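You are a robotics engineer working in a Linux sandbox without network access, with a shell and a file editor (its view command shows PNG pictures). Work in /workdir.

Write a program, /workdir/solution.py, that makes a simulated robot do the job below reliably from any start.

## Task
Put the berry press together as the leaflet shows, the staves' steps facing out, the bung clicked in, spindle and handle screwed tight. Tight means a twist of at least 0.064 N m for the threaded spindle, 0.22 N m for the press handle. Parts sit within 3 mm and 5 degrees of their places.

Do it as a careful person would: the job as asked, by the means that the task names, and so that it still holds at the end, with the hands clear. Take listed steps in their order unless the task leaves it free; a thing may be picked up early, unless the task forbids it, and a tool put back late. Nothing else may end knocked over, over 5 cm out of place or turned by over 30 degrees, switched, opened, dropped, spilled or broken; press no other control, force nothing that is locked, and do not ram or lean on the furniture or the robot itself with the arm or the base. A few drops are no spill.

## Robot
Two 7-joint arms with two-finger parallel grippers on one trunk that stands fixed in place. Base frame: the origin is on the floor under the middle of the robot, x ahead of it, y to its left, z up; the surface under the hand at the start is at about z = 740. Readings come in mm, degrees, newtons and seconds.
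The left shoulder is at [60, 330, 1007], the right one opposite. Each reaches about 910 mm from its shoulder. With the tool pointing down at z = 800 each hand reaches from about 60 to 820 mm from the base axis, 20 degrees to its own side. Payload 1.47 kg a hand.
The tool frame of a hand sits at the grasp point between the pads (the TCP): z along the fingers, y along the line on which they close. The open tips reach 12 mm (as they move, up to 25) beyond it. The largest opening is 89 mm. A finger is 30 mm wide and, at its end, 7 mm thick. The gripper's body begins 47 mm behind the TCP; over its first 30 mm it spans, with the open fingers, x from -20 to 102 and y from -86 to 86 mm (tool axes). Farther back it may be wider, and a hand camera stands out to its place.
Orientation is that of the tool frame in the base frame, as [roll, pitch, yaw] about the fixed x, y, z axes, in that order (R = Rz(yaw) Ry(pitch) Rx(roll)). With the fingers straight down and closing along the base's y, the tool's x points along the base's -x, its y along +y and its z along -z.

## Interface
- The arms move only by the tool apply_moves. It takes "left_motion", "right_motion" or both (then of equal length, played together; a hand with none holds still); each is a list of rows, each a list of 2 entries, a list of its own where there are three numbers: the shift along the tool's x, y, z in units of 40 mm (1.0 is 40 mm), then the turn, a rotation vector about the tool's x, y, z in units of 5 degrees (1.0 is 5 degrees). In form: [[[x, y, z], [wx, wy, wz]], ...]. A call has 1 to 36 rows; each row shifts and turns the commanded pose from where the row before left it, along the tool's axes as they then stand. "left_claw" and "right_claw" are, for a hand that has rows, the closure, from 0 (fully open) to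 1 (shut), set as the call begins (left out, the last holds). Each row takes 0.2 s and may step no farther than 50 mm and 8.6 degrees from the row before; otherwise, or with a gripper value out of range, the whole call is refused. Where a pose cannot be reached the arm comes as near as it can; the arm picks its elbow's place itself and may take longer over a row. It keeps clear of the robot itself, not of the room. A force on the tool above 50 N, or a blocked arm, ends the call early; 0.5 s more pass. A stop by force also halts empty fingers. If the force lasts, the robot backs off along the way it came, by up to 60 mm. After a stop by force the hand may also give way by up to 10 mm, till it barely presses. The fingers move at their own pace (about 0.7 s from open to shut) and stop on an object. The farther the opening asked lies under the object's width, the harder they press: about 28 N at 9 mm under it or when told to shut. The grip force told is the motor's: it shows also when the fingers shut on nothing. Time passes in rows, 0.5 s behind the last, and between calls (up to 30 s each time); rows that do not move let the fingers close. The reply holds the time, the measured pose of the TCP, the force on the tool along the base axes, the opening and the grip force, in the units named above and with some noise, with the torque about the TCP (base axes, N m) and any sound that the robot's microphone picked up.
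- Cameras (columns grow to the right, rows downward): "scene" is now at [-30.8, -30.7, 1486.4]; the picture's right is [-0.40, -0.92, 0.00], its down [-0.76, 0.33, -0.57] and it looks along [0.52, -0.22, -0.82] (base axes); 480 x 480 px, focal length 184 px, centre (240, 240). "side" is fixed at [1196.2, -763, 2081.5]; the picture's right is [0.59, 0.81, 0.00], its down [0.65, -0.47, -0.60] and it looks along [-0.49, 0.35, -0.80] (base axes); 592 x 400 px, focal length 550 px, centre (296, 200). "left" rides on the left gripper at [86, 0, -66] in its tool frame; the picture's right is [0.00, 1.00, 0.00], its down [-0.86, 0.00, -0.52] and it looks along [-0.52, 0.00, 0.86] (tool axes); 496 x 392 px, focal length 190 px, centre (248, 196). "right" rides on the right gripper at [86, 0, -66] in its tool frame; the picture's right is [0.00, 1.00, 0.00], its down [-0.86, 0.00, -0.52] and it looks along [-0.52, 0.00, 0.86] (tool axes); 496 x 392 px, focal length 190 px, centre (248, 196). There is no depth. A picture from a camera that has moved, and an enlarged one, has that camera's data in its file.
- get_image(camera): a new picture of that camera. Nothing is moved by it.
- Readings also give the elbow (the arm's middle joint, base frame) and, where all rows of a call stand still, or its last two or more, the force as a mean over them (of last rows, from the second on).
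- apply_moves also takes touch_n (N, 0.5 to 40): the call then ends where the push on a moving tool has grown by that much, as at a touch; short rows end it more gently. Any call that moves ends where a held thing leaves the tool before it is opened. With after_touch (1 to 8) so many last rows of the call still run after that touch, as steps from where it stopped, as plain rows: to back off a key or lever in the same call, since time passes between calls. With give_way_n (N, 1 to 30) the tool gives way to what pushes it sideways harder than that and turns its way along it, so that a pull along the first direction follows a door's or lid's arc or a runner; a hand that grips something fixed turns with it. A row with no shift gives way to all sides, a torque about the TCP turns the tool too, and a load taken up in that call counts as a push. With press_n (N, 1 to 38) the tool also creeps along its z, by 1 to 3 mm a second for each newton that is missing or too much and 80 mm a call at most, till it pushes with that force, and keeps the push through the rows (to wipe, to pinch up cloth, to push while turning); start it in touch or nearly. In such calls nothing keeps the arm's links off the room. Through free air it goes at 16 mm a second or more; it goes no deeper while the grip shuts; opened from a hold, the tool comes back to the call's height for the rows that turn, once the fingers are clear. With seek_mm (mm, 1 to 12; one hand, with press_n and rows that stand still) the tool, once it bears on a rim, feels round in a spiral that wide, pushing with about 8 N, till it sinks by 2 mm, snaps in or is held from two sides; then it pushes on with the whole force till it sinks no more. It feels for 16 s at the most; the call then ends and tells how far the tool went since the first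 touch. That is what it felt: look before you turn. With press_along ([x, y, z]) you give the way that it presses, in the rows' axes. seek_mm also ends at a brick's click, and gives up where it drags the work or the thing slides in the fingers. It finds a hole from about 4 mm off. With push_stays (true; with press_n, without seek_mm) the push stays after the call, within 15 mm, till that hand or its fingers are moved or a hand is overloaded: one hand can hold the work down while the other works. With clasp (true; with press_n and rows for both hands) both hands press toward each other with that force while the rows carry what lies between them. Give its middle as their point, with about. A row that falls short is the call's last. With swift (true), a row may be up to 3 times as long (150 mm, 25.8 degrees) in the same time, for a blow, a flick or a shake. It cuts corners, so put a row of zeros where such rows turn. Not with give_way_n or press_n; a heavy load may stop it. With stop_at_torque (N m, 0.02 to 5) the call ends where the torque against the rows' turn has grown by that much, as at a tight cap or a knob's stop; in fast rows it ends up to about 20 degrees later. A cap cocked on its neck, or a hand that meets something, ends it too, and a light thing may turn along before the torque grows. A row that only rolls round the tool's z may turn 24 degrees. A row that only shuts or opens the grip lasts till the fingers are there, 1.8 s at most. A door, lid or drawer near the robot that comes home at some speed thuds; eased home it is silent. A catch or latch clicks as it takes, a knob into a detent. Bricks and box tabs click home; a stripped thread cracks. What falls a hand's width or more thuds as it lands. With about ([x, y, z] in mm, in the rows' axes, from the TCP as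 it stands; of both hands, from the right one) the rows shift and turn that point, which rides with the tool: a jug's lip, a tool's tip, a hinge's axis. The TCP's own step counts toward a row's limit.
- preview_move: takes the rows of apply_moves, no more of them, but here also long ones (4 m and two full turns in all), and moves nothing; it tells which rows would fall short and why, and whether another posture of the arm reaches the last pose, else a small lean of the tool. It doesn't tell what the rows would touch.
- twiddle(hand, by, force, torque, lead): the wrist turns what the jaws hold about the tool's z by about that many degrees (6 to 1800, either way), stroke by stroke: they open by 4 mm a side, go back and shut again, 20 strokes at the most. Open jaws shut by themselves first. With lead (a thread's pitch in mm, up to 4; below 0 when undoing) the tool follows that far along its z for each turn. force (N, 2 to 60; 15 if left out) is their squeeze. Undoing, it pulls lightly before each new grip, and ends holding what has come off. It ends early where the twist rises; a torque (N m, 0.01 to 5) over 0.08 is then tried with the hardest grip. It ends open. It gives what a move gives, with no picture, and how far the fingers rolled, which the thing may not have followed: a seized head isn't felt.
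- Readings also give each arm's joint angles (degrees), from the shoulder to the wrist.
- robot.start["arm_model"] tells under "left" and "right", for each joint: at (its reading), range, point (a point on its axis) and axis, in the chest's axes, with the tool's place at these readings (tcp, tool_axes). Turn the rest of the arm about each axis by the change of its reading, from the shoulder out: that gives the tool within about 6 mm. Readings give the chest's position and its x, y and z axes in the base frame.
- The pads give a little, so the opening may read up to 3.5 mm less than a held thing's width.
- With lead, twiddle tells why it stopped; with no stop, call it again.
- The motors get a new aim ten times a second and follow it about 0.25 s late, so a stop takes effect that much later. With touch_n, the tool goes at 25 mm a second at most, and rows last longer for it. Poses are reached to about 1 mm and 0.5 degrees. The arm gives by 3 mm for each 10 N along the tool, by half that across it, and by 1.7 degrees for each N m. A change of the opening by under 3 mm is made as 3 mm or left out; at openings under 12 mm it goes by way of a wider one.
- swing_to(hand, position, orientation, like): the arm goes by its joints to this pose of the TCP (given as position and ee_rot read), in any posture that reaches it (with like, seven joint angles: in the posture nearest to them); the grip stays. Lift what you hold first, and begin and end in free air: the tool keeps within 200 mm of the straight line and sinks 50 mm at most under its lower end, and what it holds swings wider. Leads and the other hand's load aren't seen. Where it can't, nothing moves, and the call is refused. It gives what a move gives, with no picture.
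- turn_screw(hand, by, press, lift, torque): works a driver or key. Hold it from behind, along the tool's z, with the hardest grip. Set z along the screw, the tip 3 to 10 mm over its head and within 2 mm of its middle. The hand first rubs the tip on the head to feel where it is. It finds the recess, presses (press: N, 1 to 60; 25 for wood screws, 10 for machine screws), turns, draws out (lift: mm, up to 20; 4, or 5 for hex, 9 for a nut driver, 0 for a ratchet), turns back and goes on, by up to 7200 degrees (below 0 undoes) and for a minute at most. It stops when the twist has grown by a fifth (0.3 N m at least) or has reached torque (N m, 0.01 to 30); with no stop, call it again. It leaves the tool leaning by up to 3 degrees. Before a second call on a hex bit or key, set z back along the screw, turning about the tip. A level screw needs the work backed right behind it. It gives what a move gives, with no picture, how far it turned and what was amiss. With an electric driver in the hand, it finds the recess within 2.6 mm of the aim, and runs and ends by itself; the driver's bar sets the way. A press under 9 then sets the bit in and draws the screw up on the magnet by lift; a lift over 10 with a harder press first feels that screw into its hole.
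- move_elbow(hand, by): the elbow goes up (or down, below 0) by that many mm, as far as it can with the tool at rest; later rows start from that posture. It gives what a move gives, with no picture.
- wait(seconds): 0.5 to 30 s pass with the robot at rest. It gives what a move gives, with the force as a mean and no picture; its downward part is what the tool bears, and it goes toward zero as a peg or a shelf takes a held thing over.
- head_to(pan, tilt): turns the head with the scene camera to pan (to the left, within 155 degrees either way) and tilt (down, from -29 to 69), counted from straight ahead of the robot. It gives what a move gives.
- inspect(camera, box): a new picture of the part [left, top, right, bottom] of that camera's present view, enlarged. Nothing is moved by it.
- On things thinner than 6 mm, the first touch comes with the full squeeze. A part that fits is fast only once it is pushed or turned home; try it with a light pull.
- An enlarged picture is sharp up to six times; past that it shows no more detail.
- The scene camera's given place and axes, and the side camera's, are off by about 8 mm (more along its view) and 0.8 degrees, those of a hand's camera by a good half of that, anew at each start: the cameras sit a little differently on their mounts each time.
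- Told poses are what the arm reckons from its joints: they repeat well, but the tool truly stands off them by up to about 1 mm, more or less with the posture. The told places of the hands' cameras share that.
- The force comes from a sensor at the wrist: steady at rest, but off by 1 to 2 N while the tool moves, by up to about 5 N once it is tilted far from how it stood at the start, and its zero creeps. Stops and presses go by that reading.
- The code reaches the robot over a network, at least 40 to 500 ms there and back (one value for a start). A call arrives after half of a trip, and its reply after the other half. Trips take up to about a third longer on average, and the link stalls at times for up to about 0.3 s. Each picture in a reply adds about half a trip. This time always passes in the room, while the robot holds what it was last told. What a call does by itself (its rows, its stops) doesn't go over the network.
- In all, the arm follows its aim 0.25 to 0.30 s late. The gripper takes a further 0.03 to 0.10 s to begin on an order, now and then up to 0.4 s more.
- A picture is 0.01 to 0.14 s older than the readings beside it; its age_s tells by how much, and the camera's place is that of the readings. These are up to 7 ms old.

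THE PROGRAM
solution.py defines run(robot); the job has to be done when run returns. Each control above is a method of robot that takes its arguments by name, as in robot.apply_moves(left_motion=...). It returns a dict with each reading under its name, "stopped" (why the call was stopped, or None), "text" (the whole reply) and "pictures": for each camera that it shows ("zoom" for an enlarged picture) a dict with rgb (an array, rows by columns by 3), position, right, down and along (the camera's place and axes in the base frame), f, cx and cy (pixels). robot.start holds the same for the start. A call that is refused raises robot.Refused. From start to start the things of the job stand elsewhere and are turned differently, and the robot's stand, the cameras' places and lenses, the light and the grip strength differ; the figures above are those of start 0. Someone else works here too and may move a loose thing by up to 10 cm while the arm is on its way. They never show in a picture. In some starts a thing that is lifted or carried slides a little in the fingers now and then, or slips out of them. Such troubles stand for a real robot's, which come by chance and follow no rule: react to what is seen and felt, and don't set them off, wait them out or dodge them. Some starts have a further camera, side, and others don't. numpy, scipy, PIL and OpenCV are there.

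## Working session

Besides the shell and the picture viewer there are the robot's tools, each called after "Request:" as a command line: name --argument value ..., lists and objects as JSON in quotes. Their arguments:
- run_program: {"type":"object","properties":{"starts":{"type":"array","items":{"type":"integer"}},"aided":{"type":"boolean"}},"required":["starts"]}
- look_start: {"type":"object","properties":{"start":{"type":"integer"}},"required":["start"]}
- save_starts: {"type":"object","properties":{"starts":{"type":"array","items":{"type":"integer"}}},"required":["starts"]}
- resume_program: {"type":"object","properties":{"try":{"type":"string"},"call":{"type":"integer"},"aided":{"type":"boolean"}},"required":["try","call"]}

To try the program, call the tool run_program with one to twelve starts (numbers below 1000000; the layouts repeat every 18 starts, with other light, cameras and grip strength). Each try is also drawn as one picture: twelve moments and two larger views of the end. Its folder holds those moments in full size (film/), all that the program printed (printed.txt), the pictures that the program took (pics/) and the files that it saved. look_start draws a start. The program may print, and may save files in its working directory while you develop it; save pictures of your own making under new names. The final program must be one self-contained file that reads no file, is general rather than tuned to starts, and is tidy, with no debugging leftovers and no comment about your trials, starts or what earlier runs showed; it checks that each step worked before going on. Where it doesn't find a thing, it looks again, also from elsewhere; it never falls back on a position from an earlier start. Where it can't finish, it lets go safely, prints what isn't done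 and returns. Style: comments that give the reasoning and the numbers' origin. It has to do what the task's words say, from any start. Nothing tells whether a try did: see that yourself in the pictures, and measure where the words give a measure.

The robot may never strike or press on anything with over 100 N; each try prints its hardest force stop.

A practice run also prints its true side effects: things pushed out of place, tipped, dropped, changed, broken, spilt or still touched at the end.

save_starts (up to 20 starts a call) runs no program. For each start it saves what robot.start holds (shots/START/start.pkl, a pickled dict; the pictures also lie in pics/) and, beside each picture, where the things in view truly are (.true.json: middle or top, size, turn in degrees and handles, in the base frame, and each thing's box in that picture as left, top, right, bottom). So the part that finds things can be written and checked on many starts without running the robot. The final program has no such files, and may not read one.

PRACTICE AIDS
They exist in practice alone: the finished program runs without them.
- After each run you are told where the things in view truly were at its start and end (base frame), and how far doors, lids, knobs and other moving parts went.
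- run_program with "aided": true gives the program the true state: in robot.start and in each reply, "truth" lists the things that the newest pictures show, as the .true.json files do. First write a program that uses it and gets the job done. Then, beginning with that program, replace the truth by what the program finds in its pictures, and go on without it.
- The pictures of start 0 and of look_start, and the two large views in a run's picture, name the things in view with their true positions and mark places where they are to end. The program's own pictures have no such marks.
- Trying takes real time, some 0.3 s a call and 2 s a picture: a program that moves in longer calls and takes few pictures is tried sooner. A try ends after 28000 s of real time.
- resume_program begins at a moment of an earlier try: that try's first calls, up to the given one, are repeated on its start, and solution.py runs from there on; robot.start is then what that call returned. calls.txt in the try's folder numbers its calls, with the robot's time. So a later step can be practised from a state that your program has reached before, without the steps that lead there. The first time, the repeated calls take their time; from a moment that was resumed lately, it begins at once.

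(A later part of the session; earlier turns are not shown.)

Request:
run_program --starts '[0]' --aided true

```text
start 0: the program ran to its end; ended at 1936 s after 1283 calls; force stops 0; side effects: berry handle is still touched; picture: runs/022_start0/film.png
truly, at the start (base frame, mm): oak stave middle [495.0, 138.0, 798.0], turned 180.0 degrees; oak stave middle [495.0, 84.0, 798.0], turned 180.0 degrees; oak stave middle [495.0, 30.0, 798.0], turned 180.0 degrees; oak stave middle [495.0, -24.0, 798.0], turned 180.0 degrees; oak stave middle [495.0, -78.0, 798.0], turned 180.0 degrees; oak stave middle [545.0, 138.0, 798.0], turned 180.0 degrees; oak stave middle [545.0, 84.0, 798.0], turned 180.0 degrees; oak stave middle [545.0, 30.0, 798.0], turned 180.0 degrees; oak stave middle [545.0, -24.0, 798.0], turned 180.0 degrees; oak stave middle [545.0, -78.0, 798.0], turned 180.0 degrees; steel hoop middle [601.0, -513.0, 748.0], turned 4.0 degrees; pressing plate middle [309.0, -425.0, 757.0], turned -85.0 degrees; spacer block middle [388.0, -16.0, 757.0], turned -5.0 degrees; spacer block middle [669.0, 149.0, 757.0], turned 147.0 degrees; iron pressure washer middle [401.0, -401.0, 745.0], turned 76.0 degrees; threaded spindle middle [385.0, -549.0, 801.0], turned -76.0 degrees
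truly, at the end (base frame, mm): oak stave middle [424.0, -207.0, 812.0], turned 126.0 degrees; oak stave middle [506.0, -234.0, 812.0], turned 18.0 degrees; oak stave middle [486.0, -293.0, 812.0], turned -54.0 degrees; oak stave middle [424.0, -293.0, 812.0], turned -126.0 degrees; oak stave middle [405.0, -267.0, 812.0], turned -162.0 degrees; oak stave middle [404.0, -234.0, 812.0], turned 162.0 degrees; oak stave middle [455.0, -197.0, 812.0], turned 90.0 degrees; oak stave middle [486.0, -207.0, 812.0], turned 54.0 degrees; oak stave middle [506.0, -267.0, 812.0], turned -18.0 degrees; oak stave middle [455.0, -303.0, 812.0], turned -90.0 degrees; steel hoop middle [455.0, -251.0, 848.0], turned 90.0 degrees; pressing plate middle [454.0, -251.0, 777.0], turned 90.0 degrees; spacer block middle [454.0, -251.0, 811.0], turned -3.0 degrees; spacer block middle [455.0, -252.0, 845.0], turned 80.0 degrees; iron pressure washer middle [455.0, -250.0, 867.0], turned 130.0 degrees; threaded spindle middle [455.0, -250.0, 838.0], turned 33.0 degrees
.8 -2.6] [0.33 2.04]
    insert [-3.  0.] 9.2 [ 3.6  0.5 -2.6] [-0.17  1.44]
    insert [-2.6 -1.5] 6.4 [ 0.3 -0.8 -2.1] [-2.97 -4.16]
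    insert [-1.5 -2.6] 5.4 [ 0.3 -0.9 -0.9] [-1.17 -3.06]
    insert [-0. -3.] 5.6 [ 0.3 -0.5 -0.6] [ 0.33 -3.06]
    insert [ 1.5 -2.6] 5.8 [ 0.1 -0.3 -0.4] [ 1.53 -3.06]
    insert [ 2.6 -1.5] 5.7 [-0.3 -0.5 -0.6] [ 2.83 -1.76]
Setback with the handle: the handle would not enter its seat.
    find rack [np.float64(0.57)] [518.79  30.94 753.9 ] [0.   0.   0.04]
    find spindle holder [np.float64(0.27)] [ 521.79 -618.81  755.35] [0.   0.   4.93]
    find bung stand [np.float64(0.63)] [ 303.32 -134.43  745.35] [ 0.    0.   -3.28]
    deliver seat 0.32 (array([-3.09655566,  1.74870484,  0.        ]), np.float64(243.40875519472695))
    held 0.61 [-1.08 -0.16  2.99] [0.59 3.   1.  ]
    press 0.81 [ 454.38 -249.7   739.28] -0.02
    insert [0 0] 2.49 [ 0.2 -0.4 -0.4] [0.34 0.08]
    insert [1. 0.] 1.99 [-0.4  0.5 -4.8] [0.84 0.48]
    insert [0.5 0.9] 1.89 [ 0.2 -0.8 -0.6] [0.74 0.68]
    insert [-0.5  0.9] 2.49 [ 1.6 -0.6 -2.6] [-0.16  0.78]
    insert [-1.  0.] 3.99 [ 0.7 -0.1 -2. ] [-0.16  0.28]
    insert [-0.5 -0.9] 5.09 [ 0.  -0.6 -2.1] [-0.16 -0.82]
    insert [ 0.5 -0.9] 4.49 [-0.4 -0.2 -1.2] [ 0.84 -0.82]
    insert [2. 0.] 4.99 [-3.2 -1.  -1.9] [ 1.14 -0.02]
    insert [1.4 1.4] 5.09 [-1.2 -1.1 -0.9] [0.84 0.48]
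    insert [0. 2.] 3.59 [ 1.8 -0.9 -2.5] [0.24 1.28]
    insert [-1.4  1.4] 4.49 [ 2.8 -0.8 -2. ] [-0.26  1.18]
    insert [-2.  0.] 5.59 [ 0.3 -0.8 -0.6] [-4.86 -0.22]
    insert [-1.4 -1.4] 5.19 [ 0.5 -0.9 -0.8] [-1.36 -1.52]
    insert [-0. -2.] 4.99 [-1.2 -1.2  2.3] [ 0.94 -1.72]
    insert [ 1.4 -1.4] 4.09 [-1.5  1.2 -2.2] [ 0.54 -1.32]
    insert [3. 0.] 4.59 [ 0.  -0.5 -0.7] [ 3.64 -0.42]
    insert [2.6 1.5] 4.49 [ 0.1 -0.8 -0.6] [3.04 1.18]
    insert [1.5 2.6] 4.59 [ 0.3 -0.5 -0.7] [1.34 2.58]
    insert [0. 3.] 4.49 [ 0.1 -0.7 -0.8] [-0.06  2.78]
    insert [-1.5  2.6] 4.99 [ 0.5 -0.8 -2.3] [-1.26  2.88]
    insert [-2.6  1.5] 4.49 [ 0.4 -0.6 -0.7] [-2.46  1.28]
    insert [-3.  0.] 4.39 [-0.2 -0.4 -0.9] [-2.76  0.18]
    insert [-2.6 -1.5] 4.39 [ 0.4 -0.7 -0.8] [-2.56 -1.52]
    insert [-1.5 -2.6] 4.49 [ 2.4  1.5 -2.5] [-0.46 -1.52]
    insert [-0. -3.] 3.89 [ 0.5  1.3 -2.5] [-0.26 -1.92]
    insert [ 1.5 -2.6] 2.89 [-2.2  1.  -2.3] [ 0.14 -1.42]
    insert [ 2.6 -1.5] 4.79 [ 0.4 -0.3 -0.4] [ 3.74 -1.32]
Setback with the handle: the handle would not enter its seat.
the handle could not be set in
```

```bash
cd /workdir && wc -l src/* && cat runs/022_start0/printed.txt | cut -c1-220 | head -300
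```

```text
  183 src/a_geometry.py
  286 src/b_parts.py
  207 src/c_arm.py
  424 src/d_vision.py
  192 src/e_plan.py
  513 src/f_job.py
 1805 total
    view 0.79 [ 451.01 -245.39  735.99]
    view 0.87 [ 448.84 -251.57  736.97]
    view 0.84 [ 453.33 -244.8   736.61]
    view 0.81 [ 458.05 -246.1   736.46]
    view 0.84 [ 459.66 -249.76  736.67]
    mount 0.84 [ 454.21 -250.24  740.11] [ 5.32  1.74 -3.2 ] [ 0.05  0.05 -0.2 ]
    mount 0.84 [ 454.21 -250.24  740.12] [ 5.32  1.77 -3.22] [ 0.06  0.05 -0.21]
    mount 0.75 [ 454.27 -250.28  739.76] [ 5.6   0.83 -2.81] [-0.13  0.   -0.64]
    mount 0.75 [ 454.27 -250.28  739.73] [ 5.61  0.79 -2.79] [-0.13 -0.   -0.65]
    find rack [np.float64(0.72)] [519.17  30.11 753.9 ] [  -0.     -0.   -179.93]
    find spindle holder [np.float64(0.68)] [ 383.86 -548.87  755.35] [0.   0.   5.23]
    find hoop [np.float64(0.7)] [ 600.67 -512.69  748.45] [0.   0.   4.44]
    find handle [np.float64(0.81)] [ 307.68 -610.92  753.  ] [ 0.    0.   85.21]
    find block [np.float64(0.78)] [668.62 150.5  756.9 ] [  0.     0.   146.67]
    find block [np.float64(0.72)] [386.35 -16.41 756.9 ] [  0.     0.   176.82]
    find plate [np.float64(0.72)] [ 308.   -425.59  757.  ] [ 0.    0.   95.27]
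    find washer [np.float64(0.75)] [ 400.83 -400.49  745.6 ] [0.   0.   1.19]
    find bung stand [np.float64(0.67)] [ 303.15 -133.71  745.35] [ 0.    0.   -9.45]
    find bung [np.float64(0.58)] [335.1  -76.43 748.55] [-84.07  58.36  84.07]
    ===== the bung 49.1
    pick bung [335.1  -76.43 748.55] left grip 6 cost 2.07 22.95 [ 256.   -242.    766.82] yaw (array([8.05062575e-22, 3.00448201e-22, 0.00000000e+00]), np.float64(166.37274317244234))
    view 0.84 [ 451.37 -252.9   752.21]
    view 0.87 [ 460.06 -249.79  752.57]
    view 0.86 [ 454.31 -254.31  753.19]
    view 0.85 [ 451.74 -248.16  752.98]
    view 0.87 [ 449.13 -249.59  752.54]
    mount 0.85 [ 454.67 -250.48  739.73] [-1.42 -3.12 13.4 ] [-0.18 -0.35  0.24]
    mount 0.85 [ 454.67 -250.48  739.73] [-1.39 -3.13 13.41] [-0.18 -0.36  0.25]
    sight 0.74 [ 0.85 -1.11  0.  ] 1.08
    gripped 15.9 [ 0.5 -0.3  0.3] (np.float64(0.8111993976361557), np.float64(0.19891926860063394))
    deliver [ 256.   -242.    766.82] 22.95 (array([7.41479043e-22, 4.31327321e-22, 0.00000000e+00]), np.float64(191.0855997782814))
    held 0.68 [-2.51  0.56  1.3 ] [0.57 1.33 0.19]
    set down -0.75 [0.1 0.  0.4]
    pick bung [ 256.   -242.    748.55] left grip 5 cost 2.06 11.54 [ 301.43 -216.57  783.52] yaw (array([-47.63139721, -27.5       ,  -0.        ]), np.float64(191.57064789889836))
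    sight 0.75 [ 0.9  -1.93  0.  ] 0.2
    gripped 15.9 [-0.1  0.2  0.4] (np.float64(0.4831539295949801), np.float64(0.44795032103741944))
    deliver [ 301.43 -216.57  783.52] 11.54 (array([ 24.74873734, -24.74873734,   0.        ]), np.float64(111.16750973151704))
    held 0.75 [-0.39  0.02  1.99] [ 0.63 -2.86 -1.21]
    set down -0.77 [ 0.1 -0.2  0.5]
    pick bung [ 316. -202.  758.] right grip 0 cost 0.39 0.5 direct yaw (array([-2.43396901e-22,  4.28189509e-22,  0.00000000e+00]), np.float64(183.43494882292202))
    sight 0.64 [-0.48 -2.15  0.  ] 0.49
    gripped 15.9 [ 0.2  0.3 -0.4] (np.float64(0.1319166815396734), np.float64(0.5099424052809648))
    deliver seat 0.5 (array([-2.21426077e-22,  8.26091801e-22,  0.00000000e+00]), np.float64(180.87063515341086))
    held 0.64 [-1.84  0.42  1.41] [-0.16 -0.69 -1.23]
    press 0.87 [ 455.22 -250.02  739.03] 0.01
    press 0.83 [ 455.7  -250.24  739.96] 0.01
    insert [0 0] 0.74 [0.3 0.5 0.1] [ 0.12 -0.09]
    seated 0.75 [-1.53  0.04  3.52] [0.13 2.63 6.28]
    click 10 [ 0.8   0.85 -2.06] [-1.6  0.4  9.9] heard: snap
    ===== the plate 267.0
    pick plate [ 308.   -425.59  757.  ] right grip 0 cost 1.75 0.39 direct yaw (array([8.55673562e-22, 7.88519319e-23, 0.00000000e+00]), np.float64(116.34393313216451))
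    sight 0.85 [0.48 0.04 0.  ] 0.04
    gripped 31.2 [0.1 0.2 0. ] (np.float64(0.8940513025073633), np.float64(0.43468192569243924))
    deliver seat 0.39 (array([-8.60511149e-22, -1.14536169e-25, -0.00000000e+00]), np.float64(258.6144194937584))
    held 0.81 [-0.25 -0.38 -1.24] [-0.14 -0.17  0.18]
    press 0.86 [ 454.18 -249.66  739.51] 0.06
    press 0.88 [ 454.32 -249.62  740.18] 0.04
    insert [0 0] 1.06 [-0.1  0.3  0.7] [0.46 0.12]
    seated 0.9 [ 0.1  -0.12 -0.14] [-0.36 -0.35  0.34]
    ===== the spindle 311.5
    pick spindle [ 383.86 -548.77  799.8 ] right grip 0 cost 0.03 0.32 direct yaw (array([5.49695567e-22, 6.60476839e-22, 0.00000000e+00]), np.float64(174.28122925379893))
    sight 0.8 [ 0.82 -0.17  0.  ] 4.24
    gripped 11.2 [ 0.1  0.2 -0.1] (np.float64(0.9987590583017754), np.float64(0.10690135268604767))
    deliver seat 0.32 (array([-8.13571461e-22,  2.11768979e-22,  0.00000000e+00]), np.float64(243.5183798233336))
    held 0.78 [-0.59  0.14 -0.16] [ 0.28  0.93 -0.46]
    press 0.85 [ 454.37 -249.79  739.15] 0.08
    press 0.86 [ 454.43 -249.57  739.65] 0.05
    insert [0 0] 2.54 [ 0.  -0.3  0.2] [ 0.15 -0.32]
    insert [1. 0.] 1.44 [ 0.1  0.1 -0.1] [0.65 0.48]
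    rolled [ 454.  -251.   901.5] [-1.  -2.6  4. ] None
    pulled 0.1 [ 3.4 -2.6 -4.4] 4.0
    twiddle [ 454.4 -250.1  897.6] ['head pan, tilt: [-23.3, 55.5]', 'fingers rolled: 720.0', 'strokes: 5']
    twiddle [ 454.5 -250.1  894.8] ['head pan, tilt: [-23.3, 55.5]', 'fingers rolled: 720.0', 'strokes: 5']
    twiddle [ 455.3 -250.   892.8] ['fingers rolled: 510.0', 'strokes: 5', 'stopped: the twist at the wrist rose to the torque asked for']
    seated 0.82 [1.08 1.06 1.79] [-0.06  0.2   1.44]
    ===== stave 1 508.2
    pick stave [494.3  -77.92 798.3 ] right grip 0 cost 0.3 1.54 direct yaw (array([-8.59298486e-22, -9.92094577e-25, -0.00000000e+00]), np.float64(240.10410140725875))
    sight 0.77 [-0.14  0.55 -0.  ] 0.47
    gripped 9.2 [ 0.5  0.  -0.1] (np.float64(0.7068016257947222), np.float64(0.2552626852568393))
    deliver seat 1.54 (array([-8.18662953e-22, -2.69423076e-22, -0.00000000e+00]), np.float64(277.46968912366776))
    held 0.81 [ 1.83  0.3  -1.96] [ 0.05 -0.29  0.54]
    press 0.84 [ 454.32 -250.07  738.66] 0.03
    press 0.85 [ 454.96 -249.61  739.39] 0.08
    insert [0 0] 22.78 [0.5 0.  0.1] [-0.09  0.44]
    insert [1. 0.] 22.78 [0.4 0.2 0.1] [1.61 0.34]
    insert [0.5 0.9] 22.58 [ 0.3  0.3 -0.5] [0.81 1.04]
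    insert [-0.5  0.9] 2.78 [0.5 0.4 0.6] [-0.19  1.24]
    pushed 2.78 [0.5 0.6 0.3]
    seated 0.83 [ 0.12 -1.81  4.49] [ 0.19 -0.1   0.7 ]
    ===== stave 2 567.6
    pick stave [494.24 -23.92 798.3 ] right grip 29 cost 2.62 1.75 direct yaw (array([8.59298486e-22, 9.92094577e-25, 0.00000000e+00]), np.float64(55.072095609694934))
    sight 0.77 [ 0.23 -0.76 -0.01] 0.38
    gripped 9.2 [ 0.2  0.1 -0.2] (np.float64(1.0635347338018526), np.float64(0.15089965714148973))
    deliver seat 1.75 (array([5.04295127e-22, 6.95761401e-22, 0.00000000e+00]), np.float64(137.97016847119008))
    held 0.75 [-0.64  0.67 -0.04] [-0.04  0.14  0.71]
    press 0.82 [ 454.97 -249.4   738.75] -0.12
    press 0.86 [ 454.98 -250.03  739.77] -0.03
    insert [0 0] 0.67 [ 0.5  0.4 -0.5] [0.08 0.43]
    seated 0.76 [-0.94  7.05  4.58] [2.62 0.5  0.71]
    ===== stave 3 610.3
    pick stave [544.3  -77.86 798.3 ] right grip 29 cost 1.56 1.56 direct yaw (array([8.59298486e-22, 9.92094577e-25, 0.00000000e+00]), np.float64(62.70745522377702))
    sight 0.76 [-0.16 -1.08  0.  ] 0.33
    gripped 9.2 [ 0.3  0.2 -0.2] (np.float64(0.6451380794656659), np.float64(0.515133436038326))
    deliver seat 1.56 (array([-3.53966808e-24,  9.17344323e-22,  0.00000000e+00]), np.float64(175.77760089312804))
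    held 0.69 [1.52 0.42 2.12] [-0.02 -2.17  0.17]
    press 0.81 [ 454.52 -249.26  739.01] -0.02
    press 0.85 [ 454.76 -249.76  739.75] -0.06
    insert [0 0] -1.9 [ 0.2  0.4 -0.3] [-0.16 -0.75]
    seated 0.8 [-0.14  1.28  4.01] [-0.64  0.16  0.15]
    ===== stave 4 652.1
    pick stave [494.17  30.08 798.3 ] right grip 29 cost 3.24 1.7 direct yaw (array([8.59298486e-22, 9.92094577e-25, 0.00000000e+00]), np.float64(50.58876725858428))
    sight 0.76 [ 0.28 -1.17 -0.02] 0.48
    gripped 9.2 [ 0.3  0.2 -0.4] (np.float64(0.4234842120385808), np.float64(0.3704011014659235))
    deliver seat 1.7 (array([-5.03808729e-22,  7.01599875e-22,  0.00000000e+00]), np.float64(210.70263022333987))
    held 0.77 [ 0.29  0.3  -1.67] [-0.28 -0.37 -0.06]
    press 0.83 [ 454.07 -249.34  739.03] -0.0
    press 0.87 [ 454.62 -249.37  739.79] -0.14
    insert [0 0] 1.38 [ 1.  -0.1  0. ] [0.46 0.15]
    seated 0.79 [-0.16  5.94  1.11] [ 3.53 -0.04  0.02]
    ===== stave 5 695.9
    pick stave [544.24 -23.86 798.3 ] right grip 0 cost 0.29 2.98 direct yaw (array([-8.59298486e-22, -9.92094577e-25, -0.00000000e+00]), np.float64(237.92368537715876))
    sight 0.78 [-0.47 -0.58  0.  ] 1.1
    gripped 9.2 [ 0.3  0.1 -0.1] (np.float64(0.5531604156815187), np.float64(0.42044412773919565))
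    deliver seat 2.98 (array([ 8.47879427e-22, -2.76292499e-22,  0.00000000e+00]), np.float64(63.54689175113867))
    held 0.83 [0.46 0.49 0.12] [-0.    1.01  0.41]
    press 0.79 [ 454.34 -249.97  738.65] 0.03
    press 0.81 [ 454.17 -250.07  739.32] -0.09
    insert [0 0] 0.25 [ 0.2  0.2 -0.5] [0.13 0.6 ]
    seated 0.77 [-0.47 -3.69  5.58] [-0.15  0.04 -0.53]
    ===== stave 6 737.7
    pick stave [494.11  84.08 798.3 ] right grip 0 cost 0.23 1.96 direct yaw (array([-8.59298486e-22, -9.92094577e-25, -0.00000000e+00]), np.float64(226.61548020889006))
    sight 0.78 [ 0.1 -0.5  0. ] 0.41
    gripped 9.2 [ 0.5  0.1 -0.1] (np.float64(1.5630106609505265), np.float64(0.43861177918844363))
    deliver seat 1.96 (array([8.59738996e-22, 2.76725577e-22, 0.00000000e+00]), np.float64(95.72480458240187))
    held 0.82 [-0.26  0.92 -1.52] [0.22 0.75 0.22]
    press 0.81 [ 454.69 -250.07  738.44] -0.16
    press 0.82 [ 454.03 -250.3   739.26] 0.12
    insert [0 0] 0.77 [0.1 0.1 0.1] [ 0.32 -0.43]
    seated 0.73 [ 0.75 -0.39  2.5 ] [ 0.68 -0.44 -0.65]
    ===== stave 7 787.3
    pick stave [544.17  30.14 798.3 ] right grip 0 cost 0.27 1.8 direct yaw (array([-8.59298486e-22, -9.92094577e-25, -0.00000000e+00]), np.float64(233.5922607867266))
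    sight 0.76 [-0.34  1.08  0.  ] 1.03
    gripped 9.2 [ 0.2 -0.1 -0.2] (np.float64(0.962689849186097), np.float64(0.4227138662177429))
    deliver seat 1.8 (array([5.04110230e-22, 7.07883294e-22, 0.00000000e+00]), np.float64(128.1855563602429))
    held 0.81 [ 0.52  0.85 -0.66] [-0.48 -0.18  0.74]
    press 0.79 [ 454.37 -249.99  738.42] 0.0
    press 0.81 [ 454.49 -250.46  739.33] 0.03
    insert [0 0] 21.33 [ 0.1 -0.1 -0.6] [0.52 0.37]
    insert [1. 0.] 1.53 [ 0.1 -0.1 -0.1] [ 0.32 -0.33]
    pushed 1.63 [-1.9 -1.8  4.3]
    seated 0.75 [-0.51 -2.05  4.69] [ 0.11 -0.07  0.42]
    ===== stave 8 839.8
    pick stave [544.11  84.14 798.3 ] right grip 0 cost 0.25 1.63 direct yaw (array([-8.59298486e-22, -9.92094577e-25, -0.00000000e+00]), np.float64(229.69468076316335))
    sight 0.78 [-0.12  0.48 -0.  ] 0.62
    gripped 9.2 [ 0.2 -0.1 -0.3] (np.float64(0.9750104138165405), np.float64(0.08437312931670153))
    deliver seat 1.63 (array([-5.14726764e-25,  8.59298904e-22,  0.00000000e+00]), np.float64(161.72242407751776))
    held 0.81 [-0.23  0.54 -0.66] [0.07 0.29 0.38]
    press 0.83 [ 454.51 -249.97  738.51] 0.08
    press 0.78 [ 454.78 -250.22  739.4 ] 0.13
    insert [0 0] 0.97 [ 0.1 -0.2 -0.4] [0.14 0.06]
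    seated 0.75 [-0.45 -1.48  4.58] [ 0.45  0.01 -0.16]
    ===== stave 9 883.5
    pick stave [494.05 138.08 798.3 ] right grip 0 cost 0.22 1.63 direct yaw (array([-8.59298486e-22, -9.92094577e-25, -0.00000000e+00]), np.float64(223.10209406123872))
    sight 0.81 [-0.18  1.7   0.01] 1.05
    gripped 9.2 [ 0.3 -0.3 -0.5] (np.float64(0.2709560877986081), np.float64(0.5501090867393743))
    deliver seat 1.63 (array([-4.92681792e-22,  6.67007816e-22,  0.00000000e+00]), np.float64(197.7782922282397))
    held 0.82 [ 1.5   0.38 -3.04] [-0.47 -1.49  0.71]
    press 0.82 [ 454.21 -250.12  738.56] -0.11
    press 0.78 [ 454.8  -250.25  739.43] 0.12
    insert [0 0] 23.05 [ 0.4 -0.2 -0.2] [0.52 0.16]
    insert [1. 0.] 22.75 [ 0.8  0.1 -0.2] [1.52 0.16]
    insert [0.5 0.9] 23.65 [ 0.6 -0.4 -0.2] [0.52 0.66]
    insert [-0.5  0.9] 23.35 [ 0.9 -0.3 -0.1] [0.12 1.06]
    insert [-1.  0.] 23.85 [ 0.1 -0.4  0.2] [-1.18 -0.44]
    insert [-0.5 -0.9] 23.55 [ 0.3 -0.3 -0.3] [-0.78 -0.64]
    insert [ 0.5 -0.9] 23.65 [ 0.3  0.  -0.2] [ 0.72 -1.34]
    insert [2. 0.] 3.35 [ 0.3 -0.5  0.3] [2.02 0.16]
    pushed 3.35 [ 0.4 -0.4  0.4]
    seated 0.75 [ 0.63 -0.08  2.68] [ 0.77 -0.48 -0.01]
    ===== stave 10 956.1
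    pick stave [544.05 138.14 798.3 ] right grip 6 cost 3.68 3.85 direct yaw (array([-8.59298486e-22, -9.92094577e-25, -0.00000000e+00]), np.float64(226.38406042809163))
    sight 0.78 [-0.13  1.36  0.  ] 0.79
    gripped 9.2 [ 0.3 -0.5 -0.3] (np.float64(0.22547449081536136), np.float64(0.1556478472857252))
    deliver seat 3.85 (array([-8.19034652e-22,  2.63995872e-22,  0.00000000e+00]), np.float64(237.12009094209662))
    held 0.79 [ 1.27  0.03 -3.05] [ 0.01 -0.66 -0.01]
    press 0.8 [ 454.57 -249.87  738.7 ] 0.13
    press 0.78 [ 454.8  -249.79  739.38] 0.2
    insert [0 0] 23.29 [ 0.5 -0.7 -0.3] [0.45 0.32]
    insert [1. 0.] 21.89 [ 0.2  0.  -0.7] [1.15 0.42]
    insert [0.5 0.9] 20.39 [ 0.5  0.  -0.8] [0.75 1.42]
    insert [-0.5  0.9] 23.19 [ 0.8 -0.5 -0.2] [0.05 0.42]
    insert [-1.  0.] 20.79 [ 0.7  0.5 -0.3] [-0.05  0.42]
    insert [-0.5 -0.9] 23.39 [ 0.2 -0.4 -0.2] [-0.25 -1.38]
    insert [ 0.5 -0.9] 23.39 [ 0.5 -0.2 -0.1] [ 0.45 -2.08]
    insert [2. 0.] 23.59 [ 0.3 -0.4 -0.5] [1.95 0.22]
    insert [1.4 1.4] 20.59 [ 0.4 -0.5  0.5] [2.05 0.92]
    insert [0. 2.] 3.49 [ 0.9 -0.4  0.1] [0.25 1.02]
    pushed 3.29 [ 0.6 -0.3  0.2]
    seated 0.8 [-0.05 -2.42  5.61] [0.19 0.01 0.13]
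    ===== the hoop 1038.8
    pick hoop [ 600.67 -512.69  748.45] right grip 0 cost 0.13 2.18 direct yaw (array([-6.65235572e-23,  8.56720192e-22,  0.00000000e+00]), np.float64(206.62127253918194))
    sight 0.85 [0.73 0.08 0.  ] 0.17
    gripped 15.9 [ 0.3 -0.4 -0.4] (np.float64(0.2601368443192977), np.float64(0.43986509745796576))
    deliver seat 2.18 (array([-8.61448281e-22, -2.90810168e-24, -0.00000000e+00]), np.float64(269.8842401014154))
    held 0.85 [ 0.48 -0.38 -0.43] [ 0.03 -0.25  0.53]
    press 0.85 [ 454.29 -249.18  739.23] 0.03
    insert [0 0] 22.19 [ 1.1  0.4 -2.4] [0.29 0.23]
    insert [1. 0.] 22.59 [ 0.7  0.  -2.7] [1.29 0.13]
    insert [0.5 0.9] 22.59 [ 0.5 -0.5 -2.2] [0.69 1.23]
    insert [-0.5  0.9] 22.69 [ 1.5 -1.1 -1.3] [-0.01  1.83]
    insert [-1.  0.] 21.89 [ 0.8 -0.7 -2. ] [-1.01  0.23]
    pushed 2.79 [ 2.  -3.   3.6]
    seated 0.85 [0.69 0.02 2.58] [0.93 1.3  0.61]
    lug [ 454.1 -170.9  871.3] [-0.7 -0.3  3.1]
    lug [ 454.1 -170.9  871.1] [-0.7  0.8  4.9]
    lug [ 454.  -171.2  868.6] [-0.6  0.3  4.7]
    lug [ 454.2 -171.3  868.6] [-1.6  0.3  7.4]
    lug [ 454.7 -170.8  868.5] [-2.3 -0.9 10.6]
    ===== the lower block 1112.0
    pick block [386.35 -16.41 756.9 ] right grip 5 cost 2.24 3.12 direct yaw (array([4.76659768e-23, 8.57976006e-22, 0.00000000e+00]), np.float64(132.96242578055669))
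    sight 0.87 [1.08 0.11 0.  ] 1.54
    gripped 30.0 [ 0.8 -0.3 -0.5] (np.float64(0.7021490152090946), np.float64(0.4634002884923067))
    deliver seat 3.12 (array([-5.58604703e-24,  8.59709891e-22,  0.00000000e+00]), np.float64(168.44798720197636))
    held 0.78 [ 1.18  0.84 -1.94] [-0.37 -0.12 -0.1 ]
    press 0.84 [ 454.9  -249.76  739.01] 0.28
    insert [0 0] 0.81 [ 0.2 -0.5  0.3] [0.81 0.42]
    seated 0.77 [-1.6   0.69  1.88] [ 3.38  0.71 -0.61]
    ===== the upper block 1155.7
    pick block [668.62 150.5  756.9 ] left grip 0 cost 0.85 9.11 [356.    -2.   780.02] yaw (array([4.72171944e-22, 7.17947440e-22, 0.00000000e+00]), np.float64(163.10062300101134))
    sight 0.87 [-0.08 -1.64  0.  ] 0.17
    gripped 30.0 [-0.3 -0.4 -0.1] (np.float64(0.7032297585483169), np.float64(0.10713896506064502))
    deliver [356.    -2.   780.02] 9.11 (array([ 7.42777661e-22, -4.29135569e-22,  0.00000000e+00]), np.float64(108.28088077260938))
    held 0.86 [ 0.71  0.83 -1.58] [ 0.38 -0.17 -0.08]
    set down 1.37 [-0.4 -0.6 -0.3]
    pick block [356.   -2.  756.9] right grip 0 cost 0.06 0.39 direct yaw (array([-7.44174814e-22,  4.29649529e-22,  0.00000000e+00]), np.float64(192.0643265535788))
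    sight 0.86 [1.18 0.11 0.  ] 0.01
    gripped 30.0 [ 0.6 -0.4  0. ] (np.float64(0.2992516795750671), np.float64(0.21034270564684737))
    deliver seat 0.39 (array([-8.54745371e-22, -3.96093300e-24, -0.00000000e+00]), np.float64(258.797563535604))
    held 0.83 [ 1.07 -0.01 -0.77] [0.03 0.02 0.21]
    press 0.81 [ 454.24 -249.68  739.41] 0.22
    insert [0 0] 1.54 [ 0.6 -0.4  0. ] [0.65 0.44]
    pushed 1.54 [ 1.1 -0.6  2.9]
    seated 0.79 [-0.02  0.11  1.76] [-0.23 -0.25  0.74]
    ===== the washer 1242.3
    pick washer [ 400.83 -400.49  745.6 ] right grip 0 cost 0.34 0.39 direct yaw (array([-2.39523381e-22,  8.25241432e-22,  0.00000000e+00]), np.float64(207.8704051423182))
    sight 0.78 [ 0.51 -0.12  0.  ] 3.71
    gripped 38.8 [ 0.4 -0.9  0. ] (np.float64(0.5376126844311553), np.float64(0.4698922270215954))
    deliver seat 0.39 (array([-8.66646365e-22, -7.26297476e-24, -0.00000000e+00]), np.float64(258.7015158195103))
    held 0.83 [ 1.3   0.01 -1.27] [ 0.12  0.73 -0.89]
    press 0.8 [ 454.24 -249.56  739.27] 0.16
    insert [0 0] 1.88 [ 0.5 -0.6  0.1] [-0.09  0.56]
    pushed 1.78 [-0.9 -0.2  4.2]
    seated 0.75 [-2.27  0.1   3.33] [-0.08 -0.09  4.79]
    ===== the handle 1278.1
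    pick handle [ 307.68 -610.92  753.  ] right grip 0 cost 0.23 0.32 direct yaw (array([ 8.56292808e-22, -7.18157245e-23,  0.00000000e+00]), np.float64(133.80313464863735))
    sight 0.83 [0.75 0.1  0.  ] 0.35
    gripped 28.1 [ 0.5 -0.4 -0.2] (np.float64(0.49248603079903863), np.float64(0.322453249042397))
    deliver seat 0.32 (array([-8.32976925e-22,  2.20940357e-22,  0.00000000e+00]), np.float64(243.62738098151448))
    held 0.79 [ 0.73  0.01 -0.93] [-0.28  0.82 -0.39]
    press 0.82 [ 454.51 -249.76  739.51] -0.0
    insert [0 0] 1.64 [ 1.   0.2 -2.5] [0.36 0.06]
    insert [1. 0.] 2.14 [-0.3  0.1 -0.4] [0.26 0.06]
    insert [0.5 0.9] 2.04 [ 0.3 -0.3 -0.5] [0.96 0.46]
    insert [-0.5  0.9] 2.34 [ 1.5 -0.3 -0.3] [0.26 0.96]
    insert [-1.  0.] 3.74 [ 1.2  0.2 -1.7] [-0.04  0.06]
    insert [-0.5 -0.9] 2.44 [ 1.1  0.4 -1.7] [-0.04 -0.44]
    insert [ 0.5 -0.9] 2.34 [ 0.   0.  -0.6] [ 0.66 -0.54]
    insert [2. 0.] 2.74 [-2.6  0.6  0.2] [ 0.86 -0.04]
    insert [1.4 1.4] 3.94 [ 0.  -1.4 -2.1] [0.46 0.16]
    insert [0. 2.] 3.14 [ 2.  -3.2 -2.1] [0.36 0.36]
    insert [-1.4  1.4] 4.64 [ 0.3 -0.4 -0.2] [-1.24  1.86]
    insert [-2.  0.] 4.84 [ 0.4 -0.3 -0.2] [-2.34 -0.64]
    insert [-1.4 -1.4] 4.64 [ 0.1 -0.5 -0.3] [-1.34 -1.54]
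    insert [-0. -2.] 4.94 [ 0.9  0.1 -1.6] [-0.14 -1.54]
    insert [ 1.4 -1.4] 4.44 [-0.2  0.1 -1.7] [ 0.66 -1.24]
    insert [3. 0.] 5.34 [ 0.1 -0.4 -0.3] [3.86 0.36]
    insert [2.6 1.5] 5.44 [ 0.1 -0.5 -0.2] [2.26 1.86]
    insert [1.5 2.6] 5.54 [-0.1 -0.5 -0.3] [2.06 2.96]
    insert [0. 3.] 5.44 [ 0.1 -0.4 -0.1] [0.36 2.76]
    insert [-1.5  2.6] 5.54 [ 0.  -0.4 -0.3] [-0.94  3.06]
    insert [-2.6  1.5] 5.54 [ 0.5 -0.3  0. ] [-1.74  1.56]
    insert [-3.  0.] 5.24 [ 0.4 -0.3  0.1] [-2.94  0.86]
    insert [-2.6 -1.5] 5.74 [ 1.4 -0.2 -1.6] [-0.64 -1.44]
    insert [-1.5 -2.6] 5.64 [ 0.6  0.4 -0.4] [-0.14 -1.14]
    insert [-0. -3.] 5.94 [ 0.   1.3 -0.1] [-0.24 -2.04]
    insert [ 1.5 -2.6] 5.64 [-1.3  0.5 -0.4] [ 0.36 -1.74]
    insert [ 2.6 -1.5] 5.54 [-4.6  0.7  0.3] [ 0.76 -1.34]
Setback with the handle: the handle would not enter its seat.
    find rack [np.float64(0.65)] [519.19  30.85 753.9 ] [  -0.     -0.   -179.97]
    find spindle holder [np.float64(0.38)] [310.79 199.27 755.35] [0.   0.   0.01]
    find bung stand [np.float64(0.36)] [ 304.13 -135.34  745.35] [ 0.   0.  -3.8]
    deliver seat 0.32 (array([-0.71937011,  0.48899535,  0.        ]), np.float64(243.2375481595493))
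    held 0.57 [ 3.07 -0.1   3.29] [-0.23  1.31  0.88]
    press 0.81 [ 454.27 -249.62  739.26] -0.02
    insert [0 0] 3.9 [ 0.1 -0.2 -0.5] [-0.04 -0.05]
    insert [1. 0.] 2.8 [ 1.7  1.1 -2. ] [0.56 0.75]
    insert [0.5 0.9] 2.5 [ 0.   0.2 -0.3] [1.06 0.95]
    insert [-0.5  0.9] 3.0 [ 1.  -0.6 -0.4] [0.46 1.25]
    insert [-1.  0.] 4.8 [ 0.3 -0.5 -1.7] [ 0.06 -0.35]
    insert [-0.5 -0.9] 4.4 [ 0.2 -0.4 -0.3] [-0.44  0.05]
```

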